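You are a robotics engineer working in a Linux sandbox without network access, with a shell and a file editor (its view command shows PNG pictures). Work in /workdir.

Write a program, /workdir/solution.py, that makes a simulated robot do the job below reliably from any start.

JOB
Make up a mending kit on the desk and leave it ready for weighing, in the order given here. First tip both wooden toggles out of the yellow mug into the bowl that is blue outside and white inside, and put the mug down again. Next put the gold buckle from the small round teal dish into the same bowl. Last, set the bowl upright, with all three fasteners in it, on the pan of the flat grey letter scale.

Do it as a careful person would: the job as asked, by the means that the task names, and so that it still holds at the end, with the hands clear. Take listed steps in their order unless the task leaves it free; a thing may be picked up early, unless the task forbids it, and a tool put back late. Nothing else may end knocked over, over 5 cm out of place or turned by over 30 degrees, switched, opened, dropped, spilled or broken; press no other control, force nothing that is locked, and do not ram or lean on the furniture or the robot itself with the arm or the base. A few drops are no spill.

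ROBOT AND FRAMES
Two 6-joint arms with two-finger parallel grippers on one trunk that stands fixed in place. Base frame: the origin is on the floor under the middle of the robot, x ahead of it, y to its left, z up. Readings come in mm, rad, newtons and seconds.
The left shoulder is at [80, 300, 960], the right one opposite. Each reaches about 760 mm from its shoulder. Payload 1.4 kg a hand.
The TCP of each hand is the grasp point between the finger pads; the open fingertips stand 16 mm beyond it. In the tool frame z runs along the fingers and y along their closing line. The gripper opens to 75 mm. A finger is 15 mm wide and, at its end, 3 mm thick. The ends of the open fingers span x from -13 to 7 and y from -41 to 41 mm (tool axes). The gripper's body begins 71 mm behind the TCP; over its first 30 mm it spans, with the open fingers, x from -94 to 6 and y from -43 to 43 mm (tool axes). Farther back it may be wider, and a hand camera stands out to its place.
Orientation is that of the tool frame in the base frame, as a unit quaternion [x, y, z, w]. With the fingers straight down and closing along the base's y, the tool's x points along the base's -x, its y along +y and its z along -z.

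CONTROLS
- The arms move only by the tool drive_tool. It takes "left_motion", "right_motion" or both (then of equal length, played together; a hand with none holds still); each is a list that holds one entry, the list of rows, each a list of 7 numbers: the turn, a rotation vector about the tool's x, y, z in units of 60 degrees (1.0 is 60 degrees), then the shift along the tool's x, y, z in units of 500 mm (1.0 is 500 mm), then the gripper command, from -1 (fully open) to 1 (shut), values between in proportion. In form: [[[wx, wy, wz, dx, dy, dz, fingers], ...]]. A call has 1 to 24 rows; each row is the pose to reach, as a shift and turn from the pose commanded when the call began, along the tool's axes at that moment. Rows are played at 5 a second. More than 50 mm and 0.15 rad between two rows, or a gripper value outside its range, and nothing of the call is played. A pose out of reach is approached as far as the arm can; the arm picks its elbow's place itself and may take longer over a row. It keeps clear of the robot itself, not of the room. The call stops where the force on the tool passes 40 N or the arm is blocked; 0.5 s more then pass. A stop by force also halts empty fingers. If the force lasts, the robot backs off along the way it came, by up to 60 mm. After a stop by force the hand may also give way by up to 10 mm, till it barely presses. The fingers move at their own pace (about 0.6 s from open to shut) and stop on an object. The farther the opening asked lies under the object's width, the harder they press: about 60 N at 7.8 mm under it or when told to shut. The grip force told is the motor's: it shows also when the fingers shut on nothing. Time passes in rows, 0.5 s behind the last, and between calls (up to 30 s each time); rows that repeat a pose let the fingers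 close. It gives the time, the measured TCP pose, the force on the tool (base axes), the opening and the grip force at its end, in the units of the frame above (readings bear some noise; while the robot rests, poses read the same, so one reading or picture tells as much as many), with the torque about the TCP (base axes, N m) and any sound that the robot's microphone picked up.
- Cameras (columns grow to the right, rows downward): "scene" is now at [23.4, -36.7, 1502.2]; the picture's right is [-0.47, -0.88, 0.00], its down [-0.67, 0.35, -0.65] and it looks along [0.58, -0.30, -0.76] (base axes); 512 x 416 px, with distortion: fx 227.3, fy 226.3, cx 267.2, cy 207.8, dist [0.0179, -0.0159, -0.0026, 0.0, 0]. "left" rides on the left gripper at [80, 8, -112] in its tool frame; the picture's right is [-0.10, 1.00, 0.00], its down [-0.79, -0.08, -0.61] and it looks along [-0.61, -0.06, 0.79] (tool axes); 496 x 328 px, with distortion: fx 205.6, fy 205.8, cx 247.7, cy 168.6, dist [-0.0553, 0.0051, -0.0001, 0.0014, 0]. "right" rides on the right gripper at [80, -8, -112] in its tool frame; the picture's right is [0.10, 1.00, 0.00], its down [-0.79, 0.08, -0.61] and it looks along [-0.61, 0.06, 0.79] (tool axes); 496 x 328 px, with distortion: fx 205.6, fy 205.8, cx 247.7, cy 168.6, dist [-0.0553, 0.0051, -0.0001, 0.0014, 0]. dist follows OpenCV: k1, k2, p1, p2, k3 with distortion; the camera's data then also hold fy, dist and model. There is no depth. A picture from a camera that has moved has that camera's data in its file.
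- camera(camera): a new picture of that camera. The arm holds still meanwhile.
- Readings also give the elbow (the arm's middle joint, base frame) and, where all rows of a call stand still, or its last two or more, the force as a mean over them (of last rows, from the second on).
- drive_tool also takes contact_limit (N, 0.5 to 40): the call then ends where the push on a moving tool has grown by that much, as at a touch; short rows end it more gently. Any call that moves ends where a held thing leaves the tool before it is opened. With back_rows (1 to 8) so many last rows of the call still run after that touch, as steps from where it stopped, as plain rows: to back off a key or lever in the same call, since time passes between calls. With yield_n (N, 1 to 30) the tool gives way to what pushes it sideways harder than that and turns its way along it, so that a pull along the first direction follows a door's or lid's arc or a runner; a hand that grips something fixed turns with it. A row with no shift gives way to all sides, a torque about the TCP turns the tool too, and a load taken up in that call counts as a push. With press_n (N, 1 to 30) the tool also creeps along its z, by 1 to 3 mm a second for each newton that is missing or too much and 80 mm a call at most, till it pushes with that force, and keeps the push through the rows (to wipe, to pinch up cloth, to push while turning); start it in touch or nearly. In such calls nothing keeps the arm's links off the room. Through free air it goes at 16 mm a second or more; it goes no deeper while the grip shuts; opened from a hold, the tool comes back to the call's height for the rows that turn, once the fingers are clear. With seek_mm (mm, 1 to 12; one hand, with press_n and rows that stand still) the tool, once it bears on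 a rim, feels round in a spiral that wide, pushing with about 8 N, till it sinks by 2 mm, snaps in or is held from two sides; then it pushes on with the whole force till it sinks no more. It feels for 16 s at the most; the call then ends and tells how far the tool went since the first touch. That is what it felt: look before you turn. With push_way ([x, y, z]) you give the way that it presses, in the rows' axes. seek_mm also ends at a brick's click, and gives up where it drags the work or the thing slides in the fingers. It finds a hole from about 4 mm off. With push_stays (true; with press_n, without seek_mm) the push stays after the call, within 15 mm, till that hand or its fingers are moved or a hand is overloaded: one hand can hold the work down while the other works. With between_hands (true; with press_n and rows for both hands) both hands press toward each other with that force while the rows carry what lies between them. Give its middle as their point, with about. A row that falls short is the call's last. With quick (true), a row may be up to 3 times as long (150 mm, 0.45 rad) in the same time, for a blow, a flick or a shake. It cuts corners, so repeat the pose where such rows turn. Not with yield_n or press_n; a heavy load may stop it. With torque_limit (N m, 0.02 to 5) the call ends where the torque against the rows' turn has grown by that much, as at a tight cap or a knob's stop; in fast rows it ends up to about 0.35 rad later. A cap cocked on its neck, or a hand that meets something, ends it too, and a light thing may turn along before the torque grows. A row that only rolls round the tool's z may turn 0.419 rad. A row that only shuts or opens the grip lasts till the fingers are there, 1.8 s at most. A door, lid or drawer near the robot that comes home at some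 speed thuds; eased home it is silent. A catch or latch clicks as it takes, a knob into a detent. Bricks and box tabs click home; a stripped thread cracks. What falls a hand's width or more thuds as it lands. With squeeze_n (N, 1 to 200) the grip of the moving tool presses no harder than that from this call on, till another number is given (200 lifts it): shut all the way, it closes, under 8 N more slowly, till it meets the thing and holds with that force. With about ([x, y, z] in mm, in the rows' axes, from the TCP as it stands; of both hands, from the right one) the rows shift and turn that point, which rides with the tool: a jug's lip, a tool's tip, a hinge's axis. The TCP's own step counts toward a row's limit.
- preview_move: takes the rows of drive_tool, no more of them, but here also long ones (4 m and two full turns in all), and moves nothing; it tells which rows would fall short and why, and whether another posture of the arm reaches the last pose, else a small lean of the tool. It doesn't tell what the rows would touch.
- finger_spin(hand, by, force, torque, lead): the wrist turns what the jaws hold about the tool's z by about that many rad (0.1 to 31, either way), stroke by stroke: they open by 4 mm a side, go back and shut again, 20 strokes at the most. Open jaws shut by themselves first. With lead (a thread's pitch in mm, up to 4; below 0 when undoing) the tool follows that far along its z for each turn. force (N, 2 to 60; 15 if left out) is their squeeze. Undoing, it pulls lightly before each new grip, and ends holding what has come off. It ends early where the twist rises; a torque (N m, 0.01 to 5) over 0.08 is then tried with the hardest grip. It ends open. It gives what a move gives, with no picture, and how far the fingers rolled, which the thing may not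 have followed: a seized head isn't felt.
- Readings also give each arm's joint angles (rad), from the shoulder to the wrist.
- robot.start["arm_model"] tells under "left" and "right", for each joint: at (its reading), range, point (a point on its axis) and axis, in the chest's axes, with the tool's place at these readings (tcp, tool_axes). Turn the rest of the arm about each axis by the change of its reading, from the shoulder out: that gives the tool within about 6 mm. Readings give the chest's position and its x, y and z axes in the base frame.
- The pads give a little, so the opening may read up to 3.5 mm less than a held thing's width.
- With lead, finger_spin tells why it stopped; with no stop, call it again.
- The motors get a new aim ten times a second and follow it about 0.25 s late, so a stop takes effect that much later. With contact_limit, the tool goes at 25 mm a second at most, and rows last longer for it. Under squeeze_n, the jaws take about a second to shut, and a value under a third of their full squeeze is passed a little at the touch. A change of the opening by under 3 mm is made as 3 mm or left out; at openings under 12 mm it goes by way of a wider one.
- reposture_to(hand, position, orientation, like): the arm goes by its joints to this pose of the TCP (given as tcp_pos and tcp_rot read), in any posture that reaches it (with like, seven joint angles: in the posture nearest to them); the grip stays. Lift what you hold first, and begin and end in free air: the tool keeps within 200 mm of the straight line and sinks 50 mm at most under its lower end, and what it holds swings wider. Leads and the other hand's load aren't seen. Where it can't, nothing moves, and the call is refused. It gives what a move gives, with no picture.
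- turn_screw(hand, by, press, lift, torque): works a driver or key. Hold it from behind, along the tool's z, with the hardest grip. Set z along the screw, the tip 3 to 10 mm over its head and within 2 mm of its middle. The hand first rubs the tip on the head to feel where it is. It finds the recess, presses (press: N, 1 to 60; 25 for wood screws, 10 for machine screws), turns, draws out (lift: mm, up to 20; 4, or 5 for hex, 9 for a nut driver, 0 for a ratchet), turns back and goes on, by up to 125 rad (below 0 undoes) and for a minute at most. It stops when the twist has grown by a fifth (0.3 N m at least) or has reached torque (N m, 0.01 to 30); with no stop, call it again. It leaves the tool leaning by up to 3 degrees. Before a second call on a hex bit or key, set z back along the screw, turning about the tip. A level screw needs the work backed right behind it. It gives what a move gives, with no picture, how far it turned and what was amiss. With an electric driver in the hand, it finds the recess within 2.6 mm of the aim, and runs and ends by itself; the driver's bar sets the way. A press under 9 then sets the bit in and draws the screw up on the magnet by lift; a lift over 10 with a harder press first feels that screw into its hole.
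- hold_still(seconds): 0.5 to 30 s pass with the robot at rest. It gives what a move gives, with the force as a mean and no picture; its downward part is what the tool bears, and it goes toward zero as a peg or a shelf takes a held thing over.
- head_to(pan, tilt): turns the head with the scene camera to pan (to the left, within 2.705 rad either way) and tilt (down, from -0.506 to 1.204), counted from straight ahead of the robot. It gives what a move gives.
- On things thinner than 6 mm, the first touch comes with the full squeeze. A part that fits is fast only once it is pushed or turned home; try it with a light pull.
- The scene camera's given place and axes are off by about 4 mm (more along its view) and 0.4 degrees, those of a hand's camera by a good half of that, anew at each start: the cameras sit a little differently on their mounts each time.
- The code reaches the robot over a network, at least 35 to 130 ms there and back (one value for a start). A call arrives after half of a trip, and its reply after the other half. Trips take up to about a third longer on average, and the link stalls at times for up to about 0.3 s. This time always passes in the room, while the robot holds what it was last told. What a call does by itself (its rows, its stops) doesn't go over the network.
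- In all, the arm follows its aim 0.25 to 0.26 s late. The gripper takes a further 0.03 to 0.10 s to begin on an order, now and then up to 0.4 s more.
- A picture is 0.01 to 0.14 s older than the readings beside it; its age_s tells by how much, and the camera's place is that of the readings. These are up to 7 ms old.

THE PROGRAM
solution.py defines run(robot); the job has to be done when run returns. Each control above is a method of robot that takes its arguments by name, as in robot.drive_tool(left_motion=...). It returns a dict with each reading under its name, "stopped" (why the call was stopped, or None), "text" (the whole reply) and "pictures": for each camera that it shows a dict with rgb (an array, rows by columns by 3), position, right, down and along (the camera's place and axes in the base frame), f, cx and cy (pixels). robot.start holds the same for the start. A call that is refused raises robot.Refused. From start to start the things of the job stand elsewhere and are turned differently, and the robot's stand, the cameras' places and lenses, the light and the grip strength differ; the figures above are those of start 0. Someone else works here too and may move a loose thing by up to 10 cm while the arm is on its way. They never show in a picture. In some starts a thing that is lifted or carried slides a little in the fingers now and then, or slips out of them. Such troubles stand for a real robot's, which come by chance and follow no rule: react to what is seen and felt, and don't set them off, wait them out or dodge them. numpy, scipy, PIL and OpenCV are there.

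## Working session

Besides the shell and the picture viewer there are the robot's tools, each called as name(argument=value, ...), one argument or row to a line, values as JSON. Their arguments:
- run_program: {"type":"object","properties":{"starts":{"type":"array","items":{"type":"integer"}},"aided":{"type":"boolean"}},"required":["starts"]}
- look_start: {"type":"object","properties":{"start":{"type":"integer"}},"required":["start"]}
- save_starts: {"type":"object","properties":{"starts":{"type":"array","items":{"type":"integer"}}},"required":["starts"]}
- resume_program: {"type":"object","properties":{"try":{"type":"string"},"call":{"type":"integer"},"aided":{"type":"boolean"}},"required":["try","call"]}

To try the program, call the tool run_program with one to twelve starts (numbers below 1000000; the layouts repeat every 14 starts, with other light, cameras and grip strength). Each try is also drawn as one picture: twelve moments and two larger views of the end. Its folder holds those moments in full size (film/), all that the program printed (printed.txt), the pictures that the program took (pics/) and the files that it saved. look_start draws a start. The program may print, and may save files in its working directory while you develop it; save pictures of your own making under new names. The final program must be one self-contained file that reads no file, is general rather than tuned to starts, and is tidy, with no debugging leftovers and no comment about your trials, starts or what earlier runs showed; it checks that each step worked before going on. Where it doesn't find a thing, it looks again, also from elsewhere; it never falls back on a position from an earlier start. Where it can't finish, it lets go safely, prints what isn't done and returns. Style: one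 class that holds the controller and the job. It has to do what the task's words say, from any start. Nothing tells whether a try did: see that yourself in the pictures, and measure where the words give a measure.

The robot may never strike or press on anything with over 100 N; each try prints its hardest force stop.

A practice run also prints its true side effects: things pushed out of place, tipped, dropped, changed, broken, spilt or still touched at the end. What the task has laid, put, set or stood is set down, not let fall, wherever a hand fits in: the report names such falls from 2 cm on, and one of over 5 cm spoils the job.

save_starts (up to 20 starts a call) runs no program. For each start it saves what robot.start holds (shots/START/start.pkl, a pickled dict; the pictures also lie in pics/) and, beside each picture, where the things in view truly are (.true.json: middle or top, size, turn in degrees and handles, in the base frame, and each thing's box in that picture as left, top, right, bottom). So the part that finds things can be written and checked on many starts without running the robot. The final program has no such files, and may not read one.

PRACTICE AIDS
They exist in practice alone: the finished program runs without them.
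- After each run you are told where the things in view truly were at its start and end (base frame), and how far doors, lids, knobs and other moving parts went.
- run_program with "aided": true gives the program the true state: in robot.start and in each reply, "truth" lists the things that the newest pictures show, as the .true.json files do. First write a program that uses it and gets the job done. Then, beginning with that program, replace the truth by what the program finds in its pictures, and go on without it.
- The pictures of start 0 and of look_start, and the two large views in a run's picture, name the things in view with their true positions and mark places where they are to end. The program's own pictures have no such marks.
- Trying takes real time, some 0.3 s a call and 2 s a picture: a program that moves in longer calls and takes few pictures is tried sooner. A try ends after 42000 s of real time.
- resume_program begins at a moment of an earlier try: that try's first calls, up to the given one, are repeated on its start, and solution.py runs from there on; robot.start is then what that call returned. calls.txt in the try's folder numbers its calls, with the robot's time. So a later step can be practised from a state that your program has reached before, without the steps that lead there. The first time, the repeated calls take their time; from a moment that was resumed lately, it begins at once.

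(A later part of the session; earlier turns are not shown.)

```bash
cd /workdir && cat src/c_see.py
```

```text
    # ------------------------------------------------------------------ seeing

    def camera_pose(self, view, estimate=None):
        error = (self.estimate if estimate is None else estimate)[SLOTS[view['name']]]
        if view['name'] == 'scene':
            return view['given'] @ nudged(error)
        return tool_at(view['name'], view['joints'] + error) @ view['mount']

    def pixels(self, view, points):
        return project(view, self.camera_pose(view), points)

    def take_view(self, name):
        """A new picture, with its colours and with the pixels that the robot leaves free."""
        view = dict(self.robot.camera(camera=name)['pictures'][name], name=name)
        view.update(colour_layers(view['rgb']))
        axes = np.stack([view['right'], view['down'], view['along']], 1)
        view['given'] = pose_from(Rotation.from_matrix(axes), view['position'])
        if name != 'scene':
            view['joints'] = self.read_joints(name)
            view['mount'] = np.linalg.solve(self.read_tool(name), view['given'])
        view['free'] = np.ones(view['light'].shape, np.float32)
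        for hand in HANDS:
            for part in self.robot_parts(hand, own=hand == name):
                if carried(np.linalg.inv(view['given']), part)[:, 2].min() > 5:
                    paint(view['free'], self.pixels(view, part), 0)
        view['open'] = view['free'].copy()
        for hand in HANDS:
            if self.held[hand]:
                self.cover(view, view['free'], self.held[hand][0], self.held_pose(hand))
        return view

    def robot_parts(self, hand, own):
        """Convex clouds of points round an arm's parts; only the gripper for its own camera."""
        *frames, tool = arm_frames(hand, self.joints(hand))
        inner, spare = self.width(hand) / 2, 2 if own else 8
        finger = np.array([(x, inner + y, z) for x, z, thick in
                           ((7 + spare, 16 + spare, 4), (-13 - spare, 16 + spare, 4),
                            (6 + spare, -52, 20), (6 + spare, -75, 20), (-94 - spare, -68, 20))
                           for y in (-spare, thick + spare)])
        body = np.stack(combinations((8, -96), (-48, 48), (-62, -101)), 1)
        parts = [carried(tool, part) for part in (finger, finger * (1, -1, 1), body)]
        if own:
            return parts
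        ball = np.vstack([ring(1, 0, 12), ring(0.7, 0.7, 8), ring(0.7, -0.7, 8), [(0, 0, 1)]])
        shoulder, elbow, wrist, swing = (frame[:3, 3] for frame in frames[1:5])
        palm, lens = carried(tool, np.array([(-44, 0, -100), HAND_CAMERA]))
        fore = carried(frames[2], np.array([(-60., 0, 0)]))[0]
        rods = ((shoulder, elbow, 55), (elbow, fore, 62), (fore, wrist, 45), (wrist, swing, 48),
                (swing, palm, 46), (palm, lens, 24))
        return parts + [np.vstack([a + radius * ball, b + radius * ball]) for a, b, radius in rods]

    def holder(self, name):
        return next((hand for hand, load in self.held.items() if load and load[0] == name), None)

    def held_pose(self, hand):
        return self.tool(hand) @ self.held[hand][1]

    def grasp(self, hand):
        """The tool's pose in the frame of the thing that it holds."""
        return np.linalg.inv(self.held[hand][1])

    def cover(self, view, mask, name, pose):
        """Strike from a mask what a thing hides."""
        points = outline(name)
        points = carried(pose, points + 0.1 * (points - points.mean(0)))
        paint(mask, self.pixels(view, points), 0)

    def from_above(self, view, layers, middle, height, half, step):
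        """Layers of a picture, resampled on a level square; and the places of its cells."""
        x, y = stencil(half, step)
        places = np.stack([middle[0] + x, middle[1] + y, np.full(x.shape, height)], -1)
        pixels = self.pixels(view, places)
        return [sample(layer, pixels) for layer in layers], places

    def search_area(self, name, everywhere):
        """Middle and radius of the area in which a thing is looked for."""
        if everywhere or name not in self.things:
            return np.array([450., 0.]), 620.
        return self.things[name][:2, 3], 150.

    def guesses(self, view, name, everywhere):
        """Places where a round thing may stand: where it was, and where its colours show."""
        radius, height = RIMS[name]
        known = [self.things[name][:3, 3]] if name in self.things else []
        yield from known
        inner = view[INNER_COLOURS[name]]
        outer = view['wood'] if name == 'dish' else 1 - inner
        middle, reach = self.search_area(name, everywhere)
        (inner, outer, yellow, free), places = self.from_above(
            view, (inner, outer, view['yellow'], view['free']), middle,
            (known[0][2] if known else DESK) + height, reach + 100, 4)
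        distance = np.hypot(*stencil(1.6 * radius, 4)) / radius
        score = (share(inner, free, (distance > 0.45) & (distance < 0.88))
                 * share(outer, free, (distance > 1.1) & (distance < 1.3)))
        if name == 'mug':
            score *= ramp(share(yellow, free, (distance > 1) & (distance < 1.6)), 0.01, 0.07)
        score[np.linalg.norm(places[..., :2] - middle, axis=-1) > reach] = 0
        for _ in range(4):
            place = places[peak(score)]
            if score.max() > 0.3 and elevation(view['given'][:3, 3] - place) > rad(22):
                yield place - (0, 0, height)
            score[np.linalg.norm(places - place, axis=-1) < radius] = 0

    def edges_beside(self, view, colour, pixels, reach):
        """For each pixel of a closed line round a colour, the edge beside it: its pixel, its
        normal, whether there is one, and whether one could have been seen."""
        along = np.roll(pixels, -1, 0) - np.roll(pixels, 1, 0)
        normals = along[:, ::-1] * (1, -1) / (np.linalg.norm(along, axis=1)[:, None] + 1e-9)
        normals *= np.sign(((pixels - pixels.mean(0)) * normals).sum())
        steps = np.arange(-reach - 2.5, reach + 2.6, 0.5)
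        lines = pixels[:, None] + steps[:, None] * normals[:, None]
        rgb, light, inside, free = (sample(view[layer], lines)
                                    for layer in ('smooth', 'light', colour, 'free'))
        slope = np.linalg.norm(rgb[:, 6:-4] - rgb[:, 4:-6], axis=2)
        free = np.minimum(free[:, :-10], free[:, 10:]) > 0.99
        goes_on = np.minimum(inside[:, 8:-2], inside[:, 10:])
        if colour == 'plain':
            goes_on *= ramp(light[:, 10:] - light[:, :-10], -0.6, -0.15)
        fitting = slope * free * inside[:, 1:-9] * (1 - goes_on)
        row, best = np.arange(len(pixels)), np.clip(fitting.argmax(1), 1, slope.shape[1] - 2)
        before, top, after = (slope[row, best + i] for i in (-1, 0, 1))
        between = (before - after) / np.minimum(2 * (before - 2 * top + after), -1e-6)
        edges = pixels + (steps[5:-5][best] + np.clip(between, -1, 1) / 2)[:, None] * normals
        found = (fitting[row, best] > 5) & (fitting.argmax(1) == best)
        return edges, normals, found, free[:, free.shape[1] // 2]

    def fit_lines(self, view, colours, expected, start, covariance, active):
        """Adjust a Gaussian estimate till the closed lines that it expects lie on edges.

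        expected maps the estimate to one array of pixels for each line. The estimate ends with
        one spare number for each line, by which it may appear too wide. Gives the new estimate,
        its covariance, and the share of each line that the picture bears out.
        """
        values, known = start.copy(), np.linalg.inv(covariance)
        nudges = np.eye(len(start))[active] * 1e-4
        size = expected(start).std(1).max()
        for reach in np.minimum((28, 16, 8, 4, 3), max(0.8 * size, 6)):
            edges, normals, found, visible = map(np.array, zip(*(
                self.edges_beside(view, colour, pixels, reach)
                for colour, pixels in zip(colours, expected(values)))))
            if found.sum() < 12:
                return start, covariance, np.zeros(len(colours))

            def misses(guess):
                return ((expected(guess) - edges) * normals).sum(-1) + guess[-len(colours):, None]

            for _ in range(3):
                miss = misses(values)[found]
                slopes = np.stack([misses(values + nudge)[found] - miss for nudge in nudges]) / 1e-4
                weighted = slopes / (1 + (miss * 5 / reach) ** 2) / max(reach / 6, 1) ** 2
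                information, pull = known.copy(), known @ (values - start)
                information[np.ix_(active, active)] += weighted @ slopes.T
                pull[active] += weighted @ miss
                values = values - np.linalg.solve(information, pull)
        hits = (found & (np.abs(misses(values)) < 1.2)).sum(1)
        likely = (values - start) @ known @ (values - start) < 45
        return values, np.linalg.inv(information), likely * hits / np.maximum(visible.sum(1), 34)

    def look(self, camera, everywhere=False):
        """Take a picture and bring the things' places and the camera's error up to date.
        The view's 'seen' names the things that it shows."""
        view = self.take_view(camera)
        if camera != 'scene':
            change = np.linalg.norm(view['joints'] - self.looked_from[camera])
            drift = OFFSET_SPREAD * (0.15 + 0.3 * min(change, 1))
            self.covariance[SLOTS[camera], SLOTS[camera]] += drift ** 2
            self.looked_from[camera] = view['joints']
        standing = [name for name in RIMS if not self.holder(name)]
        standing.sort(key=lambda name: np.linalg.norm(
            self.estimate[SLOTS[name]] - view['given'][:2, 3]) / RIMS[name][0])
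        view['seen'] = {name for name in standing if any(
            self.measure(view, name, guess) for guess in self.guesses(view, name, everywhere))}
        for name in self.things.keys() & standing:
            way = self.estimate[SLOTS[name]] - self.things[name][:2, 3]
            self.things[name] = shift(*way, 0) @ self.things[name]
        if camera == 'scene' and self.find_scale(view, everywhere):
            view['seen'].add('scale')
        if 'dish' in self.things and self.buckle_in_dish is not None:
            self.things['buckle'] = self.things['dish'] @ self.buckle_in_dish
        return view

    def shows(self, view, name):
        if name == 'buckle':
            return view['name'] != 'scene' and self.find_buckle(view)
        return name in view['seen']

    def hides(self, view, name):
        """Whether the robot and its load hide most of a thing's place."""
        around = carried(self.things[name], ring(*RIMS.get(name, (90., 0.))))
        return sample(view['free'], self.pixels(view, around)[None]).mean() < 0.55

    def measure(self, view, name, guess):
        """Fit a round thing near a guessed place. If the picture bears it out, take it into
        the estimate, either as standing where it was or as having been moved."""
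        lines = lines_of(name, self.camera_pose(view)[:3, 3] - guess)
        if not lines:
            return False
        size, points = len(self.estimate), np.array(list(lines.values()))
        fresh = size + np.arange(2)
        start = np.r_[self.estimate, guess[:2], np.zeros(len(lines))]
        covariance = np.diag(np.r_[np.zeros(size), 30., 30., [0.4] * len(lines)] ** 2)
        covariance[:size, :size] = self.covariance

        def expected(values):
            return project(view, self.camera_pose(view, values), points + (*values[fresh], guess[2]))

        active = np.r_[SLOTS[view['name']], size:len(start)]
        values, covariance, shown = self.fit_lines(view, lines, expected, start, covariance, active)
        if shown.max() < 0.7:
            return False
        gap = np.eye(len(values))[fresh] - np.eye(len(values))[SLOTS[name]]
        weight = np.linalg.inv(gap @ covariance @ gap.T + 2. * np.eye(2))
        nearby = name in self.things and np.linalg.norm(gap @ values) < 25
        unmoved = name in self.things and gap @ values @ weight @ gap @ values < 14
        place = shift(*values[fresh], guess[2])
        camera = np.linalg.solve(place, self.camera_pose(view, values))
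        if name == 'bowl' and not (nearby or self.looks_like_bowl(view, camera)):
            return False
        if name == 'mug':
            matches = self.mug_matches(view, camera)
            view['mugness'] = matches.max()
            if matches.max() < (0.35 if nearby else 0.55):
                return False
            trust = 1. if 'plain' in lines else 0.1
            kept = 1 - trust * (0.3 if nearby else 1)
            self.handle_signs = trust * matches + kept * self.handle_signs
            place = place @ turn(2, YAWS[self.handle_signs.argmax()])
        if unmoved:
            gain = covariance @ gap.T @ weight
            values, covariance = values - gain @ gap @ values, covariance - gain @ gap @ covariance
        keep = np.arange(size)
        keep[SLOTS[name]] = fresh
        self.estimate = values[keep]
        self.covariance = (covariance + covariance.T)[np.ix_(keep, keep)] / 2
        self.things[name] = place
        return True

    def note_place(self, name, pose, doubt):
        """Record where a round thing should be now, give or take so many mm."""
        slot = SLOTS[name]
        self.things[name] = shift(*pose[:3, 3]) @ turn(2, bearing_of(pose[:, 0]))
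        self.estimate[slot] = pose[:2, 3]
        self.covariance[slot, :] = self.covariance[:, slot] = 0
        self.covariance[slot, slot] = doubt ** 2
        if name == 'mug':
            self.handle_signs = 0.3 / doubt * np.cos(YAWS - bearing_of(pose[:, 0]))

    def looks_like_bowl(self, view, camera):
        """Whether a rim, seen from a camera pose in its own frame, is darker or bluer just
        outside than inside."""
        toward = turn(2, bearing_of(camera[:, 3]) + rad(np.arange(-60, 61, 5)))
        near, far = (project(view, camera, carried(toward, np.array(points))) for points in (
            [(74., 0, 63), (72, 0, 57), (70, 0, 51)], [(-70., 0, 58), (-64, 0, 44)]))
        colours = [sample(view['smooth'], pixels)[sample(view['free'], pixels) > 0.99]
                   for pixels in (near, far)]
        if min(map(len, colours)) < 8:
            return False
        red, green, blue = np.log((np.median(colours[0], 0) + 6) / (np.median(colours[1], 0) + 6))
        view['bowlcol'] = blue - red, green
        return blue - red > 0.1 or green < -0.25

    def mug_matches(self, view, camera):
        """For each of YAWS, the overlap of the picture's yellow with that of a mug so turned,
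        seen from a camera pose in the unturned mug's frame."""
        around = project(view, camera, np.vstack([ring(90, -5), ring(90, 105)]))
        near, body, mouth = np.zeros((3, *view['yellow'].shape), np.float32)
        paint(near, around, 1)
        paint(body, project(view, camera, wall_line('mug', camera[:3, 3])), 1)
        paint(mouth, project(view, camera, ring(*RIMS['mug'])), float(camera[2, 3] > MUG_HEIGHT))
        left, top, width, height = cv2.boundingRect(near.astype(np.uint8))
        yellow, near, body, mouth = (image[top:top + height, left:left + width] for image in
                                     (view['yellow'], near * view['free'], body, mouth))
        bar = np.array([(x, y, z) for x, z in ((4, 0), (-4, 0), (0, 4), (0, -4)) for y in (-7, 7)])
        knots = np.insert(HANDLE, 1, 0, axis=1)[:, None] + bar
        pieces = np.concatenate([knots[1:], knots[:-1]], axis=1)
        matches = []
        for handle in project(view, camera, carried(turn(2, YAWS)[:, None], pieces)) - (left, top):
            shape = body.copy()
            for piece in handle:
                paint(shape, piece, 1)
            shape *= (1 - mouth) * near
            both = (shape * yellow).sum()
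            matches.append(both / (shape.sum() + (yellow * near).sum() - both + 1))
        return np.array(matches)

    def gauge(self, hand):
        """Measure how a held vessel sits in the fingers, if the hand's camera can tell."""
        name, in_tool = self.held[hand]
        if name not in WALLS:
            return
        view = self.take_view(hand)
        view['free'] = view['open']
        for sunk in (0, 12, 24):
            guess = shift(*-sunk * self.tool(hand)[2, :3]) @ in_tool
            for _ in range(2):
                guess, shown = self.fit_in_tool(view, name, guess)
            if shown > 0.6:
                self.held[hand] = name, guess
                return

    def fit_in_tool(self, view, name, guess):
        lines = lines_of(name, np.linalg.solve(guess, view['mount'])[:3, 3])
        points = carried(guess, np.array(list(lines.values())))
        spread = np.r_[8., 3, 8, 0.1, 0.25, 0.1, [0.4] * len(lines)]

        def expected(values):
            return project(view, view['mount'], carried(nudged(values[:6]), points))

        values, _, shown = self.fit_lines(view, lines, expected, 0 * spread, np.diag(spread ** 2),
                                          np.arange(len(spread)))
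        return nudged(values[:6]) @ guess, shown.mean()

    def beside_vessels(self, view):
        """The pixels that the robot, the mug and the bowl leave free."""
        free = view['free'].copy()
        for name in ('mug', 'bowl'):
            if name in self.things and not self.holder(name):
                self.cover(view, free, name, self.things[name])
        return free

    def find_scale(self, view, everywhere):
        """Look for the grey slab on the wood. Its pose's x points away from its display."""
        free, known = self.beside_vessels(view), self.things.get('scale')
        (middle, reach), yaws = self.search_area('scale', everywhere), rad(np.arange(0, 180, 10))
        for step in (8., 3.):
            (grey, wood, seen), places = self.from_above(
                view, (view['plain'], view['wood'], free), middle, DESK + SCALE_HEIGHT * 0.7,
                reach + 160, step)
            scores = []
            for yaw in yaws:
                out = beyond(SCALE_SIZE, *stencil(170, step, yaw))
                score = (share(grey, seen, (out < 0) & (out > -22))
                         * share(wood, seen, (out > 4) & (out < 26)))
                score[np.linalg.norm(places[..., :2] - middle[:2], axis=-1) > reach] = 0
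                scores.append((score.max(), places[peak(score)], yaw))
            likeness, middle, yaw = max(scores, key=lambda entry: entry[0])
            reach, yaws = 20, yaw + rad(np.arange(-8, 9, 2))
        view['scale'] = likeness
        unmoved = known is not None and np.linalg.norm(known[:2, 3] - middle[:2]) < 20
        if likeness < (0.58 if unmoved else 0.7):
            return False
        scale = shift(*middle[:2], DESK + SCALE_HEIGHT) @ turn(2, yaw)
        evidence = [self.panel_contrast(view, free, scale @ turn(2, way)) for way in (0, np.pi)]
        if known is not None:
            evidence[int(known[:3, 0] @ scale[:3, 0] < 0)] += 0.08
        self.things['scale'] = scale @ turn(2, np.pi * np.argmax(evidence))
        return True

    def panel_contrast(self, view, free, scale):
        """How uneven the scale's top is where this pose would put its display and button."""
        x, y = np.mgrid[-97:-76:2, -64:34:2]
        pixels = self.pixels(view, carried(scale, np.stack([x, y, 0 * x], -1).astype(float)))
        light, seen = sample(view['light'], pixels), sample(free, pixels) > 0.99
        if seen.mean() < 0.5:
            return 0.06
        return float(np.std(light[seen]))

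    def find_buckle(self, view):
        """Look for the buckle in the dish and, failing that, round its last place."""
        last, dish = self.things['buckle'], self.things['dish']
        areas = [(dish[:3, 3] + (0, 0, DISH_FLOOR), 32)] * ('dish' in view['seen'])
        for middle, half in areas + [((*last[:2, 3], self.ground(last)), 130)]:
            pose = self.match_buckle(view, middle, half)
            if pose is not None:
                pose = self.things['buckle'] = pose @ turn(2, np.pi * (pose[:, 0] @ last[:, 0] < 0))
                in_dish = middle[2] == dish[2, 3] + DISH_FLOOR
                self.buckle_in_dish = np.linalg.solve(dish, pose) if in_dish else None
                return True
        return False

    def ground(self, pose):
        """The height of the desk or the scale under a pose."""
        over_scale = 'scale' in self.things and np.all(
            np.abs(np.linalg.solve(self.things['scale'], pose)[:2, 3]) < np.array(SCALE_SIZE) / 2)
        return DESK + SCALE_HEIGHT * over_scale

    def match_buckle(self, view, middle, half):
        """The pose of the gold frame lying level with a point, x along its length, or None."""
        free, foot, yaws = self.beside_vessels(view), middle[2], rad(np.arange(0, 180, 9))
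        for step in (1.3, 0.7):
            (gold, seen), places = self.from_above(
                view, (view['gold'], free), middle, foot + 3, half + 25, step)
            seen, scores = (seen > 0.99).astype(np.float32), []
            for yaw in yaws:
                along, across = stencil(25, step, yaw)
                out = beyond(BUCKLE_SIZE, along, across)
                bars, area = (out < 0) & ((out > -2.8) | (np.abs(along) < 1.3)), out < 5
                bars = cv2.GaussianBlur(bars.astype(np.float32), (0, 0), 1 / step)
                mean, square = (share(gold ** power, seen, area, 1e-3) for power in (1, 2))
                spread = np.sqrt(np.maximum(square - mean ** 2, 0) + 0.04 ** 2)
                score = (share(gold, seen, bars, 1e-3) - mean) / spread
                score *= share(seen, np.ones_like(seen), area) > 0.7
                scores.append((score.max() * bars[area].mean() / bars[area].std(),
                               places[peak(score)], yaw))
            likeness, middle, yaw = max(scores, key=lambda entry: entry[0])
            half, yaws = 4, yaw + rad(np.arange(-8, 9, 2))
        view['buckle'] = likeness
        return shift(*middle[:2], foot) @ turn(2, yaw) if likeness > 0.5 else None

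    def bowl_contents(self, view):
        """How many toggles show in the bowl, and whether the buckle does, by their colours."""
        bowl, (radius, height) = self.things['bowl'], RIMS['bowl']
        inside = np.zeros_like(view['free'])
        paint(inside, self.pixels(view, carried(bowl, ring(radius - 5, height))), 1)
        (red, blue, inside), places = self.from_above(
            view, (view['red'], view['blue'], inside * view['free']), bowl[:2, 3],
            bowl[2, 3] + BOWL_FLOOR + 8, 60, 1)
        inside = (inside > 0.99) & (np.linalg.norm(places[..., :2] - bowl[:2, 3], axis=-1) < 60)
        if not inside.any():
            return 0, False
        red, blue = (layer[inside] - np.median(layer[inside]) for layer in (red, blue))
        golden = (-blue - 1.2 * red > 0.09) & (blue < -0.18)
        brown = (red > max(0.55 * red.max(), 0.12)) & ~golden
        view['areas'] = int(brown.sum()), int(golden.sum())
        return round(brown.sum() / TOGGLE_AREA), golden.sum() > 0.2 * BUCKLE_AREA
```

```bash
cd /workdir && cat src/d_plan.py
```

```text
    # ------------------------------------------------------------------ room to move

    def margin(self, hand, joints, load):
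        """How far true joint angles, and the commands for them, stay within the limits."""
        read = joints - self.offsets(hand)
        both = np.stack([read, read - self.sag(hand, read, load)])
        room = np.minimum(both - JOINT_LOW, JOINT_HIGH - both) * (1, 1, 0.4, 1, 1, 1)
        return room.min(axis=(0, -1))

    def distance(self, points, names):
        """How far points are from the robot's body and from the things named."""
        gaps = [corner_distance(points[..., 0] - PLATE_FRONT, points[..., 2] - PLATE_TOP)]
        gaps += [corner_distance(np.linalg.norm(points[..., :2] - base[:2], axis=-1) - BASE_RADIUS,
                                 points[..., 2] - BASE_TOP) for base in ARM_BASE.values()]
        if 'desk' in names:
            gaps.append(points[..., 2] - DESK - 5)
        for name in names & self.things.keys():
            x, y, z = np.moveaxis(carried(np.linalg.inv(self.things[name]), points), -1, 0)
            if name == 'scale':
                gaps.append(corner_distance(beyond(SCALE_SIZE, x, y), z))
            if name == 'mug':
                gaps.append(corner_distance(np.maximum(np.abs(x - 56) - 20, np.abs(y) - 8), z - 84))
            if name in RIMS:
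                gaps.append(corner_distance(np.hypot(x, y) - RIMS[name][0] - 1, z - RIMS[name][1]))
        return np.min(gaps, axis=0)

    def clearance(self, hand, joints, load, touching=()):
        """The least gap round an arm and its load. Fingers and load may touch what is named."""
        *frames, tool = arm_frames(hand, joints)
        elbow, wrist = frames[2][..., None, :3, 3], frames[3][..., None, :3, 3]
        body = np.concatenate([carried(tool, HAND_BALLS[:, :3]), wrist, (elbow + wrist) / 2], -2)
        radii = np.r_[HAND_BALLS[:, 3], 42, 45]
        opening = 20 if load else WORK_OPENING if touching else FULL_OPENING
        finger = FINGER_BALLS[:, :3] + (0, opening / 2, 0)
        ends, sizes = np.vstack([finger, finger * (1, -1, 1)]), np.tile(FINGER_BALLS[:, 3], 2)
        names = {'desk', 'scale', *RIMS}
        if load:
            names.discard(load[0])
            ends = np.vstack([ends, carried(load[1], outline(load[0]))])
            sizes = np.pad(sizes, (0, len(ends) - len(sizes)))
        ends = carried(tool, ends)
        *frames, tool = arm_frames(other_than(hand), self.resting(other_than(hand)))
        others = np.vstack([carried(tool, np.array([(0, 0, -20), (-44, 0, -110), HAND_CAMERA])),
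                            frames[3][:3, 3], frames[2][:3, 3]])
        apart = np.linalg.norm(body[..., None, :] - others, axis=-1) - (65, 90, 45, 70, 80)
        return np.min([(self.distance(body, names) - radii).min(-1),
                       (body[..., 2] - DESK - LITTER - radii).min(-1),
                       (self.distance(ends, names - set(touching)) - sizes).min(-1),
                       (apart.min(-1) - radii).min(-1)], axis=0)

    def strain(self, hand, tools, load=None, touching=()):
        """A cost for each row of tool poses: nought with room to spare, or up to IMPOSSIBLE."""
        joints = joints_for(hand, tools)
        margin = self.margin(hand, joints, load).min(1)
        gap = np.zeros_like(margin)
        gap[margin > 0] = self.clearance(hand, joints[margin > 0], load, touching).min(1)
        return 3 * ramp(margin, rad(9), 0) ** 2 + 3 * ramp(gap, 25, 0) ** 2 + IMPOSSIBLE * (gap < 2)

    def route(self, hand, goal, land=True):
        """True joint angles from here to a tool pose, lifted just over what lies between."""
        load, start = self.held[hand], self.aimed_tool(hand)
        ends = joints_for(hand, np.array([start, goal]))
        count = int(max(np.linalg.norm(goal[:3, 3] - start[:3, 3]) / (18 if load else 28),
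                        np.abs(ends[1] - ends[0]).max() / 0.09)) + 2
        tools = tool_at(hand, np.linspace(*ends, count))
        tools[:, 2, 3] = np.linspace(start[2, 3], goal[2, 3], count)
        if load and load[0] == 'bowl':
            level = Rotation.from_rotvec(np.cross((tools @ load[1])[:, :3, 2], (0, 0, 1)))
            tools[1:-1, :3, :3] = (level.as_matrix() @ tools[:, :3, :3])[1:-1]
        lifts = np.arange(0, 141, 5.)
        joints = np.clip(joints_for(hand, shift(0, 0, lifts[:, None]) @ tools),
                         JOINT_LOW + self.offsets(hand), JOINT_HIGH + self.offsets(hand))
        needed = np.minimum(self.clearance(hand, joints, load), 18).argmax(0)
        apart = np.abs(np.arange(count) - np.arange(count)[:, None])
        levels = (needed - 4 * np.maximum(apart - 1, 0)).max(1)
        return np.vstack([joints[levels[0]:0:-3, 0][::-1], joints[levels, np.arange(count)],
                          *([joints[levels[-1]:0:-3, -1], ends[1]] if land else [])])

    # ------------------------------------------------------------------ plans
    # A plan is a cost and a row of tool poses: the first in free air, the last at the work.

    def plan_view(self, hand, point, slope, side):
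        """The camera looks down on a point at some slope, from some angle beside the arm."""
        aside, lean, steep, reach = combinations(
            rad(np.arange(-60, 61, 15)), rad(np.arange(0, 51, 10)), rad(np.arange(30, 71, 8)),
            (170., 210., 260., 320.))
        tools = (shift(*point) @ turn(2, bearing_of(point - ARM_BASE[hand]) + aside)
                 @ turn(1, steep) @ shift(-reach, 0, 0) @ turn(1, -steep)
                 @ fingers_down(0, lean) @ shift(*-HAND_CAMERA))[:, None]
        return cheapest(self.strain(hand, tools) + ((rad(68) - steep - lean) / rad(12)) ** 2
                        + ((steep - slope) / rad(15)) ** 2 + ((aside - side) / rad(35)) ** 2
                        + ((reach - 200) / 100) ** 2, tools)

    def plan_mug(self, hand):
        """A grasp by the handle, or else by the rim, from which the mug can be tipped out."""
        spot, side, lean = combinations(rad(np.arange(60, 301, 15)), (-1, 1), rad([45, 54]))
        grasps = np.vstack([shift(66, 0, 61) @ fingers_down(np.pi, rad([46, 52])),
                            turn(2, spot) @ shift(37.5, 0, 80) @ fingers_down(side * np.pi / 2, lean)])
        tools = way_in(self.things['mug'] @ grasps)
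        cost = self.strain(hand, tools, None, ['mug']) + 0.3 * twist(hand, tools)
        cost[2:] += 3
        total = np.full(len(cost), IMPOSSIBLE)
        for i in np.argsort(cost)[:12]:
            if cost[i] < total.min():
                total[i] = cost[i] + self.plan_tipping(hand, grasps[i])[0]
        return cheapest(total, tools)

    def plan_tipping(self, hand, grasp):
        """Tipping the mug over the bowl, toward whichever bearing the wrist allows."""
        bearing, lip, least = combinations(rad(np.arange(0, 360, 10)), rad(np.arange(-30, 31, 15)),
                                           (-8., 8., 24., 40.))
        lip = wrapped(lip + bearing_of(grasp[:, 2]))
        ways = np.array([bearing, lip, least])[..., None]
        tools = tipping_poses(self.things['bowl'], *ways) @ grasp
        load = 'mug', np.linalg.inv(grasp)
        joints = joints_for(hand, tools[:, ::3])
        standing = joints_for(hand, self.things['mug'] @ grasp)
        halfway = tool_at(hand, (joints[:, 0] + standing) / 2) @ load[1]
        return cheapest(self.strain(hand, tools[:, ::3], load, ['bowl']) + (least + 8) / 25
                        + 0.3 * np.linalg.norm(joints[:, 0] - standing, axis=1)
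                        + 0.3 * (np.diff(joints, axis=1) ** 2).sum((1, 2))
                        + IMPOSSIBLE * (halfway[:, 2, 2] < np.cos(TILTS[0]))
                        + IMPOSSIBLE * (np.abs(lip) < rad(60)), tools)

    def plan_buckle(self, hand):
        """A pinch of the buckle, best by its long sides, the fingertips on what it lies on.
        The farther the hand leans back here, the more upright it can carry the buckle."""
        quarter, lean = combinations(np.arange(4), rad(np.arange(-20, 36, 5)))
        tools = way_in(self.things['buckle'] @ shift(0, 0, 5 * np.abs(np.sin(lean)))
                       @ fingers_down(quarter * np.pi / 2, lean)
                       @ shift(3 - 5 * ramp(lean, 0, rad(20)), 0, -FINGER_TIP))
        return cheapest(self.strain(hand, tools, None, ['dish', 'desk', 'scale'])
                        + 0.3 * twist(hand, tools) + 0.7 * (quarter % 2)
                        + 3 * (lean + rad(20)) ** 2 + self.plan_laying(hand)[0], tools)

    def plan_upending(self, hand):
        """The pinched buckle is turned on end, low and near its place, so that its weight
        pulls it along the fingertips and not off them."""
        here, bowl = self.held_pose(hand)[:3, 3], self.things['bowl'][:3, 3]
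        aside, lean, rise, part = combinations(rad(np.arange(-90, 91, 15)), rad([35, 45, 55, 65]),
                                               (20., 35., 50., 70.), (0, 0.15, 0.3))
        spots = here + (bowl - here) * (1, 1, 0) * part[:, None]
        tools = (shift(0, 0, rise) @ shift(*spots.T)
                 @ fingers_down(bearing_of(spots - ARM_BASE[hand]) + aside, lean)
                 @ shift(0, 0, -FINGER_TIP))[:, None]
        effort = np.abs(joints_for(hand, tools[:, 0]) - self.joints(hand)).max(1)
        return cheapest(self.strain(hand, tools, self.held[hand]) + effort + 4 * np.cos(lean)
                        + rise / 50 + part + 0.2 * twist(hand, tools), tools)

    def plan_laying(self, hand):
        """From beside the bowl, the buckle goes over the rim on end and down to the floor."""
        bowl = self.things['bowl'][:3, 3]
        aside, first, last, height, side = (choice[:, None] for choice in combinations(
            rad(np.arange(-90, 91, 15)), rad([42, 52, 62, 72]), rad([28, 38, 48]), (104., 120.),
            rad([-60, -30, 0, 30, 60])))
        heights = np.array([0, 0, 0.5, 1]) * (BOWL_FLOOR + 15 - height) + height
        tools = (shift(*bowl) @ turn(2, bearing_of(bowl - ARM_BASE[hand]) + aside)
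                 @ shift(np.array([0, -10, 8, 12]), 0, heights)
                 @ fingers_down(0, np.array([0, 0, 0.5, 1]) * (last - first) + first)
                 @ shift(0, 0, -FINGER_TIP))
        beside = bearing_of(self.things['buckle'][:3, 3] - bowl) + side[:, 0]
        tools[:, 0] = shift(105 * np.cos(beside), 105 * np.sin(beside), 0) @ tools[:, 0]
        liking = 4 * np.cos(first) + 3 * np.cos(last) + 0.3 * aside ** 2 + height / 50 + side ** 2
        return cheapest(self.strain(hand, tools, None, ['bowl', 'desk']) + liking[:, 0], tools)

    def plan_bowl(self, hand):
        """A grasp of the bowl's wall from which the bowl can be stood on the pan."""
        plans = []
        for side, lean in zip(*combinations((-1, 1), rad([0, 15, 30, 45, 53]))):
            grasp = bowl_grasp(side, lean)
            tools = way_in(self.things['bowl'] @ turn(2, rad(np.arange(0, 360, 7.5))) @ grasp)
            cost, tools = cheapest(self.strain(hand, tools, None, ['bowl'])
                                   + 0.3 * twist(hand, tools) + 2 * lean ** 2, tools)
            plans.append((cost + self.plan_weighing(hand, grasp, tools[-1])[0], tools))
        return cheapest(*zip(*plans))

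    def plan_weighing(self, hand, grasp, start):
        """The bowl comes down on the pan's middle, or a little nearer if that is beyond reach."""
        pan = self.pan()
        yaw, short = combinations(rad(np.arange(0, 360, 7.5)), np.arange(0, 31, 6.))
        tools = way_down(shift(*pan) @ turn(2, bearing_of(ARM_BASE[hand] - pan)) @ shift(short, 0, 0)
                         @ turn(2, yaw) @ grasp, 22)
        effort = np.linalg.norm(joints_for(hand, tools[:, 0]) - joints_for(hand, start), axis=1)
        return cheapest(self.strain(hand, tools, ('bowl', np.linalg.inv(grasp)), ['scale', 'desk'])
                        + 0.5 * effort + (short / 13) ** 2, tools)

    def plan_return(self, hand):
        """A held thing goes back to where it stood; a little beside that, or not quite level,
        if room is lacking."""
        name, in_tool = self.held[hand]
        x, y, cant = combinations(*[np.arange(-30, 31, 10.)] * 2, rad(np.arange(-20, 21, 5)))
        tools = shift(x, y, 0) @ self.things[name] @ np.linalg.inv(in_tool) @ turn(1, cant)
        lowest = carried(tools @ in_tool, outline(name))[..., 2].min(1)
        tools = way_down(shift(0, 0, self.things[name][2, 3] - lowest) @ tools, 25)
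        under = ['desk', 'scale'] + ['dish'] * (name == 'buckle')
        cost = self.strain(hand, tools, self.held[hand], under)
        return cheapest(np.minimum(cost, 10) + np.hypot(x, y) / 12 + (cant / rad(10)) ** 2, tools)

    def pan(self):
        return (self.things['scale'] @ shift(PAN_SHIFT, 0, 0))[:3, 3]
```

```bash
cd /workdir && cat src/e_job.py; cat dev/tail.py; cat brief.sh
```

```text
    # ------------------------------------------------------------------ handling

    def swung(self, hand, toward, most):
        """An arm's first joint angles, with only its base turned toward some others."""
        joints = self.home[hand] + self.offsets(hand)
        joints[0] += np.clip(toward[0] - joints[0], -most, most)
        return joints

    def resting(self, hand):
        """The joint angles at which an arm waits, or will wait once it is parked."""
        return self.swung(hand, self.joints(hand), rad(7))

    def gate(self, hand, toward):
        """The pose through which a hand comes and goes, clear of whatever it waits beside."""
        return tool_at(hand, self.swung(hand, toward, rad(22)))

    def park(self, hand):
        """Take an arm back, the way that it came, to near its first place."""
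        if hand in self.at_work:
            self.opening[hand] = FULL_OPENING
            for goal in self.gate(hand, self.joints(hand)), tool_at(hand, self.resting(hand)):
                self.follow(hand, self.route(hand, goal, land=False))
            self.at_work.remove(hand)

    def unfold(self, hand):
        """Move a hand straight outward if its camera is close to the arm's base."""
        tool, base = self.aimed_tool(hand), self.aim[hand][0]
        room = np.linalg.norm((carried(tool, HAND_CAMERA[None])[0] - ARM_BASE[hand])[:2])
        if room < BASE_RADIUS + 45:
            way = BASE_RADIUS + 75 - room
            self.slide(hand, shift(way * np.cos(base), way * np.sin(base), 0) @ tool, step=30)
            self.home[hand] = self.aim[hand]

    def travel(self, hand, goal):
        """Take a hand to a tool pose, and the other one out of its way."""
        self.park(other_than(hand))
        if hand not in self.at_work:
            self.at_work.add(hand)
            self.unfold(hand)
            gate = self.gate(hand, joints_for(hand, goal))
            self.follow(hand, self.route(hand, gate, land=False), pause=0)
        self.follow(hand, self.route(hand, goal))

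    def choose(self, plan):
        """The hand that suits a plan best, with a liking for the one that is at work."""
        return min(HANDS, key=lambda hand: (plan(hand)[0] + self.mishaps[hand]
                                            - 1.5 * (hand in self.at_work)))

    def require(self, *names):
        for name in names:
            if name not in self.things:
                raise RuntimeError(f'the {name} was not found')

    def survey(self):
        """Find the things; where one does not show, look from elsewhere."""
        pan, tilt = self.reading['head pan, tilt']
        missing = {'scale', *RIMS} - self.look('scene', everywhere=True)['seen']
        for hand in HANDS:
            if missing & RIMS.keys():
                missing -= self.look(hand, everywhere=True)['seen']
        for turned in (0.5, -0.5, 1.1, -1.1):
            if missing:
                self.reading = self.robot.head_to(pan=float(np.clip(pan + turned, -2.7, 2.7)),
                                                  tilt=0.9)
                missing -= self.look('scene', everywhere=True)['seen']
        if abs(self.reading['head pan, tilt'][0] - pan) > 0.1:
            self.reading = self.robot.head_to(pan=float(pan), tilt=float(tilt))
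        for hand in HANDS:
            if missing:
                self.travel(hand, shift(0, 0, 60) @ self.gate(hand, [pan]))
                for camera in ('scene', hand):
                    missing -= self.look(camera, everywhere=True)['seen']
                self.park(hand)

    def inspect(self, name, hand=None, slope=rad(42), side=0.):
        """A hand camera's view of a thing from close by, following it if it has been moved."""
        for further in (0, 0, 0.7, -0.7):
            point = self.things[name][:3, 3] + (0, 0, 0.6 * RIMS.get(name, (0, 0))[1])

            def plan(hand):
                return self.plan_view(hand, point, slope, side + further)

            looker = hand if hand and plan(hand)[0] < IMPOSSIBLE else self.choose(plan)
            cost, tools = plan(looker)
            if cost >= IMPOSSIBLE:
                break
            self.opening[looker] = FULL_OPENING
            self.travel(looker, tools[0])
            view = self.look(looker)
            if not self.shows(view, name):
                self.look('scene')
            elif np.linalg.norm(self.things[name][:2, 3] - point[:2]) < 45:
                return view
        raise RuntimeError(f'the {name} does not show from close by')

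    def sighted(self, hand, name):
        """Look for a thing and correct its place. One that a load is to go to may be hidden
        under that load, as long as it shows nowhere else."""
        scene = self.look('scene')
        if self.held[hand] and (self.shows(scene, name) or self.hides(scene, name)):
            return True
        return self.shows(self.look(hand), name) or self.shows(scene, name)

    def close_in(self, hand, name, plan):
        """Go to a plan's first pose, till the thing is seen to lie as planned. Gives its poses."""
        for _ in range(4):
            cost, tools = plan(hand)
            if cost >= IMPOSSIBLE:
                raise RuntimeError(f'the {hand} hand cannot get at the {name}')
            planned_for, load = self.things[name], self.held[hand]
            self.travel(hand, tools[0])
            if np.linalg.norm(self.lag(hand)) > 24:
                raise RuntimeError(f'something holds the {hand} arm back')
            self.settle(hand)
            if not self.sighted(hand, name):
                raise RuntimeError(f'the {name} is lost from sight')
            corrected = self.things[name] @ np.linalg.inv(planned_for) @ tools
            if load:
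                self.gauge(hand)
                corrected = corrected @ load[1] @ np.linalg.inv(self.held[hand][1])
            change = np.linalg.solve(tools[-1], corrected[-1])
            if np.linalg.norm(change[:3, 3]) < 12 and np.linalg.norm(rotation_vector(change)) < 0.1:
                self.slide(hand, corrected[0])
                return corrected
        raise RuntimeError(f'the {name} does not stay in its place')

    def approach(self, name, plan):
        """Look at a thing from close by and bring the hand that suits the plan before it.
        Gives that hand and the pose of its grasp."""
        for _ in range(3):
            hand = self.choose(plan)
            tool = plan(hand)[1][-1]
            side = bearing_of(tool[:, 2] - tool[:, 0]) - bearing_of(tool[:3, 3] - ARM_BASE[hand])
            self.inspect(name, hand, side=np.clip(wrapped(side) / 2, -0.5, 0.5))
            if self.choose(plan) != hand:
                hand = other_than(hand)
                self.inspect(name, hand)
            inspected, self.opening[hand] = self.things[name], FULL_OPENING
            tools = self.close_in(hand, name, plan)
            if np.linalg.norm((self.things[name] - inspected)[:3, 3]) < 25:
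                return hand, tools[-1]
        raise RuntimeError(f'the {name} does not stay in its place')

    def pick_up(self, name, plan):
        """Grasp a thing and lift it a little. Gives the hand that holds it."""
        hand, tool = self.approach(name, plan)
        tool = self.reach_in(hand, name, tool)
        self.fingers(hand, 0)
        self.held[hand] = name, np.linalg.solve(tool, self.things[name])
        self.check_hold(hand)
        grasp, width = self.grasp(hand), self.width(hand)
        self.slide(hand, shift(0, 0, LIFT) @ tool, step=6)
        self.check_hold(hand)
        self.gauge(hand)
        slid = np.linalg.solve(grasp, self.grasp(hand))[:3, 3]
        if np.linalg.norm(slid) > 11 and slid[2] < 0 or self.width(hand) < width - 3:
            raise RuntimeError(f'the {name} has slid in the fingers')
        self.settle(hand, 7)
        return hand

    def reach_in(self, hand, name, tool):
        """Bring the open fingers round a thing. Gives the pose of the grasp, corrected."""
        self.fingers(hand, WORK_OPENING, pause=2)
        self.slide(hand, shift(0, 0, 7 * (name == 'buckle')) @ tool, step=8)
        self.settle(hand)
        if name == 'buckle':
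            self.touch_down(hand)
            return shift(0, 0, (self.tool(hand) - tool)[2, 3]) @ tool
        grasp = np.linalg.solve(self.things[name], tool)
        if name == 'mug' and self.shows(self.look(hand), name):
            if np.linalg.norm((self.things[name] @ grasp - tool)[:3, 3]) > 14:
                raise RuntimeError('the mug is not between the fingers')
            tool = self.things[name] @ grasp
            self.slide(hand, tool)
            self.settle(hand)
        return tool

    def holds(self, hand):
        least, most = GRIP_WIDTHS[self.held[hand][0]]
        return least < self.width(hand) < most

    def check_hold(self, hand):
        if not self.holds(hand):
            raise RuntimeError(f'the {hand} hand has no hold of the {self.held[hand][0]}')

    def set_down(self, hand, tool):
        """Lower a held thing till it stands, let it take its own weight, let go and back off."""
        self.slide(hand, shift(0, 0, -4) @ tool, step=5)
        self.check_hold(hand)
        name, place = self.held[hand][0], self.held_pose(hand)
        self.held[hand], self.trim[hand] = None, np.zeros(6)
        self.follow(hand, [self.joints(hand)])
        if name in RIMS:
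            place[2, 3] = self.ground(place)
            self.note_place(name, place, 6.)
        self.withdraw(hand)

    def withdraw(self, hand, opening=WORK_OPENING):
        """Open the fingers, gently at first, and draw them back."""
        self.fingers(hand, min(self.width(hand) + 10, opening))
        self.fingers(hand, opening, pause=2)
        self.slide(hand, way_in(self.aimed_tool(hand))[0], step=10)

    def put_back(self, hand):
        above, tool = self.plan_return(hand)[1]
        if np.linalg.norm((tool - self.tool(hand))[:3, 3]) > 40:
            self.travel(hand, above)
            self.settle(hand, 4)
            self.gauge(hand)
            above, tool = self.plan_return(hand)[1]
            self.slide(hand, above)
        self.set_down(hand, tool)

    def let_go(self):
        """After trouble: set down what is still held, free the fingers, and clear the view."""
        for hand in list(self.at_work):
            if self.held[hand]:
                self.fingers(hand, 0)
            if self.held[hand] and self.holds(hand):
                self.put_back(hand)
            else:
                if self.held[hand]:
                    self.note_loss(hand)
                self.withdraw(hand, max(self.opening[hand], WORK_OPENING))
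            self.park(hand)
            self.anchor(hand)

    def note_loss(self, hand):
        """A thing has left the fingers: it is to be looked for under them."""
        name, pose = self.held[hand][0], self.held_pose(hand)
        self.held[hand] = None
        pose[2, 3] = self.ground(pose)
        if name == 'buckle':
            self.things[name], self.buckle_in_dish = shift(*pose[:3, 3]), None
        else:
            self.note_place(name, pose, 30.)

    # ------------------------------------------------------------------ the job

    def tip_toggles(self):
        self.require('mug', 'bowl')
        hand = self.pick_up('mug', self.plan_mug)
        self.slide(hand, shift(0, 0, RIMS['bowl'][1] + 10 - LIFT) @ self.aimed_tool(hand), pause=0)
        tools = self.close_in(hand, 'bowl', lambda hand: self.plan_tipping(hand, self.grasp(hand)))
        joints = joints_for(hand, tools)
        self.follow(hand, joints, pause=5)
        self.follow(hand, joints[::-2])
        self.put_back(hand)

    def lay_buckle(self):
        self.require('dish', 'bowl')
        hand = self.pick_up('buckle', self.plan_buckle)
        cost, tools = self.plan_upending(hand)
        if cost < IMPOSSIBLE:
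            self.travel(hand, tools[0])
        self.slide(hand, *self.close_in(hand, 'bowl', self.plan_laying)[1:], step=22, pause=0)
        self.check_hold(hand)
        self.held[hand] = None
        self.withdraw(hand, self.width(hand) + 14)

    def weigh_bowl(self):
        self.require('bowl', 'scale')
        hand = self.pick_up('bowl', self.plan_bowl)
        tools = self.close_in(
            hand, 'scale', lambda hand: self.plan_weighing(hand, self.grasp(hand), self.tool(hand)))
        self.set_down(hand, tools[-1])

    def look_into_bowl(self, buckle):
        """Whether the buckle, or else both toggles, show in the bowl from one of three sides."""
        self.require('bowl')
        for side in (0., 0.8, -0.8):
            view = self.inspect('bowl', slope=rad(62), side=side)
            toggles, gold = self.bowl_contents(view)
            if gold if buckle else toggles >= 2:
                return True
        return False

    def toggles_are_in(self):
        return self.look_into_bowl(buckle=False)

    def buckle_is_in(self):
        return self.look_into_bowl(buckle=True)

    def bowl_is_on_pan(self):
        self.require('bowl', 'scale')
        self.inspect('bowl', slope=rad(50))
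        self.look('scene')
        off = self.things['bowl'][:3, 3] - self.pan()
        return abs(off[2]) < 5 and np.linalg.norm(off) < 36

    def achieve(self, step, is_done):
        """Do a step till it is seen to be done, some times at the most."""
        troubled, self.mishaps = False, dict.fromkeys(HANDS, 0)
        for _ in range(6):
            try:
                if troubled:
                    self.let_go()
                    self.survey()
                    if is_done():
                        return True
                step()
                if is_done():
                    return True
                troubled = False
            except (RuntimeError, self.robot.Refused) as trouble:
                print(f'Trouble: {trouble}')
                troubled = True
                for hand in self.at_work:
                    self.mishaps[hand] += 1
        return False

    def run(self):
        steps = [('tip both toggles into the bowl', self.tip_toggles, self.toggles_are_in),
                 ('put the buckle into the bowl', self.lay_buckle, self.buckle_is_in),
                 ('set the bowl on the scale', self.weigh_bowl, self.bowl_is_on_pan)]
        self.survey()
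        while steps and self.achieve(*steps[0][1:]):
            steps.pop(0)
        if not steps:
            print('The mending kit stands on the scale.')
            return
        try:
            self.let_go()
        except (RuntimeError, self.robot.Refused) as trouble:
            print(f'Trouble: {trouble}')
        print('Not done: ' + '; '.join(step[0] for step in steps))


def run(robot):
    MendingKit(robot).run()


# ---- dev logging
import pickle as _pk, traceback as _tb, time as _time
np.set_printoptions(precision=1, suppress=True, linewidth=200)
_log, _txt = [], []
def _say(*a): _txt.append(' '.join(str(x) for x in a))
class _Spy:
    def __init__(s, r): s._r = r; s.start = r.start; s.Refused = r.Refused; s.n = 0; s.truth = r.start.get('truth'); s.pics = 0
    def __getattr__(s, name):
        f = getattr(s._r, name)
        def call(**kw):
            s.n += 1
            out = f(**kw)
            if name == 'camera': s.truth = out.get('truth')
            if out.get('stopped'): _say('  STOP', s.n, out['text'][:400].replace('\n', ' | '))
            for l in out['text'].splitlines():
                if 'sound' in l or 'heard' in l or 'microphone' in l: _say('  SOUND', s.n, l)
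            _log.append((name, kw, {k: v for k, v in out.items() if k != 'pictures'}))
            return out
        return call
_N = {'mug': 'mug', 'bowl': 'cereal bowl', 'dish': 'trinket dish', 'buckle': 'belt buckle', 'scale': 'letter scale pan'}
_views = []; _KEYS = ('rgb', 'position', 'right', 'down', 'along', 'f', 'fy', 'cx', 'cy', 'dist')
class _Dev(MendingKit):
    def look(self, camera, everywhere=False):
        state = self._state()
        v = MendingKit.look(self, camera, everywhere)
        _views.append((self.robot.n, camera, everywhere, state, {k: v[k] for k in ('rgb', 'position', 'right', 'down', 'along', 'f', 'fy', 'cx', 'cy', 'dist') if k in v}, self.robot.truth))
        o = f'#{self.robot.n} look {camera}:'
        T = {t['name']: t for t in self.robot.truth or []}
        for n in sorted(v['seen']):
            p = self.pan() if n == 'scale' else self.things[n][:3, 3]
            t = T.get(_N[n])
            if t is None: o += f' {n}@{p[:2].round()}'; continue
            c = np.array((t.get('centre') or t['top'])[:2], float)
            y = rad(t.get('yaw', 0))
            if n == 'mug': c -= 19 * np.array([np.cos(y), np.sin(y)])
            o += f' {n}{(p[:2] - c).round()}'
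            if n in ('mug', 'buckle'): o += '%+.0fdeg' % np.degrees(wrapped(bearing_of(self.things[n][:, 0]) - y))
        for k in ('scale', 'buckle', 'mugness'):
            if k in v: o += f' ({k} {v[k]:.2f})'
        _say(o)
        return v
    def bowl_contents(self, view):
        r = MendingKit.bowl_contents(self, view)
        _say('  contents', view.get('areas'), r); return r
    def find_buckle(self, view):
        r = MendingKit.find_buckle(self, view); _say('  buckle', r, '%.2f' % view['buckle'], self.things['buckle'][:3, 3].round()); return r
    def fit_lines(self, view, *a):
        r = MendingKit.fit_lines(self, view, *a); view['fit'] = r[2].round(2).tolist(); return r
    def take_view(self, name):
        self._v = v = MendingKit.take_view(self, name); return v
    def gauge(self, hand):
        if self.held[hand][0] == 'buckle': return
        state = self._state(); a = self.grasp(hand); MendingKit.gauge(self, hand); v = self._v
        _views.append((self.robot.n, hand, 'gauge', state, {k: v[k] for k in _KEYS if k in v}, self.robot.truth))
        d = np.linalg.solve(a, self.grasp(hand)); T = {t['name']: t for t in self.robot.truth or []}
        _say(f'#{self.robot.n} GAUGE', d[:3, 3].round(), np.degrees(rotation_vector(d)).round(), 'tcp at', self.grasp(hand)[:3, 3].round(), v.get('fit'), 'tilt %.0f true %s' % (np.degrees(np.arccos(min(self.held_pose(hand)[2, 2], 1))), T.get(_N[self.held[hand][0]], {}).get('tilt')))
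    def _state(self): return _pk.dumps({k: v for k, v in self.__dict__.items() if k not in ('robot', '_v')})
    def settle(self, hand, tolerance=2.5):
        e0 = (self.tool(hand) - self.aimed_tool(hand))[:3, 3]; n = self.robot.n
        MendingKit.settle(self, hand, tolerance)
        _say(f'#{n} settle {hand} {e0} -> {(self.tool(hand) - self.aimed_tool(hand))[:3, 3]} in {self.robot.n - n} tcp {self.tool(hand)[:3, 3].round()}')
    def fingers(self, hand, opening, pause=3, **o):
        e0 = (self.tool(hand) - self.aimed_tool(hand))[:3, 3]
        MendingKit.fingers(self, hand, opening, pause, **o)
        _say(f"#{self.robot.n} fingers {hand} {opening:.0f} -> {self.width(hand)} err {e0} -> {(self.tool(hand) - self.aimed_tool(hand))[:3, 3]} F {self.reading.get(hand + '_wrist_force')}")
    def pick_up(self, name, plan):
        _say('PICK', name, 't', self.reading['clock']); h = MendingKit.pick_up(self, name, plan)
        _say('  offsets', h, np.degrees(self.offsets(h)), 'lean %.0f' % np.degrees(np.arccos(-self.tool(h)[2, 2])), 'w', self.width(h)); return h
    def send(self, hand, commands, **o):
        try: MendingKit.send(self, hand, commands, **o)
        finally: self.track(hand)
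    _last = None; _where = {}
    def track(self, hand):
        T = {t['name']: t for t in self.reading.get('truth') or []}
        name = self.held[hand][0] if self.held[hand] else None
        for n in ('mug', 'bowl', 'dish', 'buckle', 'scale'):
            t = T.get(_N[n])
            if t is None: continue
            c = np.array(t.get('centre') or t['top'], float)
            if n == name: self._where.pop(n, None); continue
            if n in self._where and np.linalg.norm(c - self._where[n]) > 6 and not (n == 'buckle' and name == 'bowl'):
                _say(f'  MOVED #{self.robot.n} {n} {c - self._where[n]} tcp-to-it {np.linalg.norm(self.tool(hand)[:3, 3] - c):.0f}')
            self._where[n] = c
        if name is None or _N[name] not in T: self._last = None if name is None else self._last; return
        t = T[_N[name]]; P = self.held_pose(hand)
        loc = np.linalg.solve(self.tool(hand), np.r_[np.array(t['centre']) + (self.things['bowl'][:3, 3] - np.array(T['cereal bowl']['centre']) if 0 else 0), 1])[:3]
        d = t.get('tilt', 0) - np.degrees(np.arccos(np.clip(P[2, 2], -1, 1)))
        if self._last is None or abs(d - self._last) > 4: _say(f'  INHAND #{self.robot.n} {name} tilt-off {d:.0f} loc {loc.round()} w {self.width(hand)}')
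        self._last = d
    def let_go(self):
        _say('LET GO', self.robot.n); MendingKit.let_go(self)
def run(robot):
    k = _Dev(_Spy(robot))
    try: k.run()
    except Exception: print(_tb.format_exc()[-900:])
    finally:
        _say('END t', k.reading['clock'], 'calls', k.robot.n)
        open('log.txt', 'w').write('\n'.join(_txt) + '\n'); _pk.dump(_log, open('log.pkl', 'wb')); _pk.dump(_views, open('views.pkl', 'wb'))
#!/bin/bash
for d in runs/$1*; do echo "== $d"; grep -E "INHAND|MOVED|GAUGE|STOP|LET GO|SOUND|contents|buckle False|END|offsets" $d/log.txt | sed 's/(array.*float64([^)]*))//' | cut -c1-150; done
```

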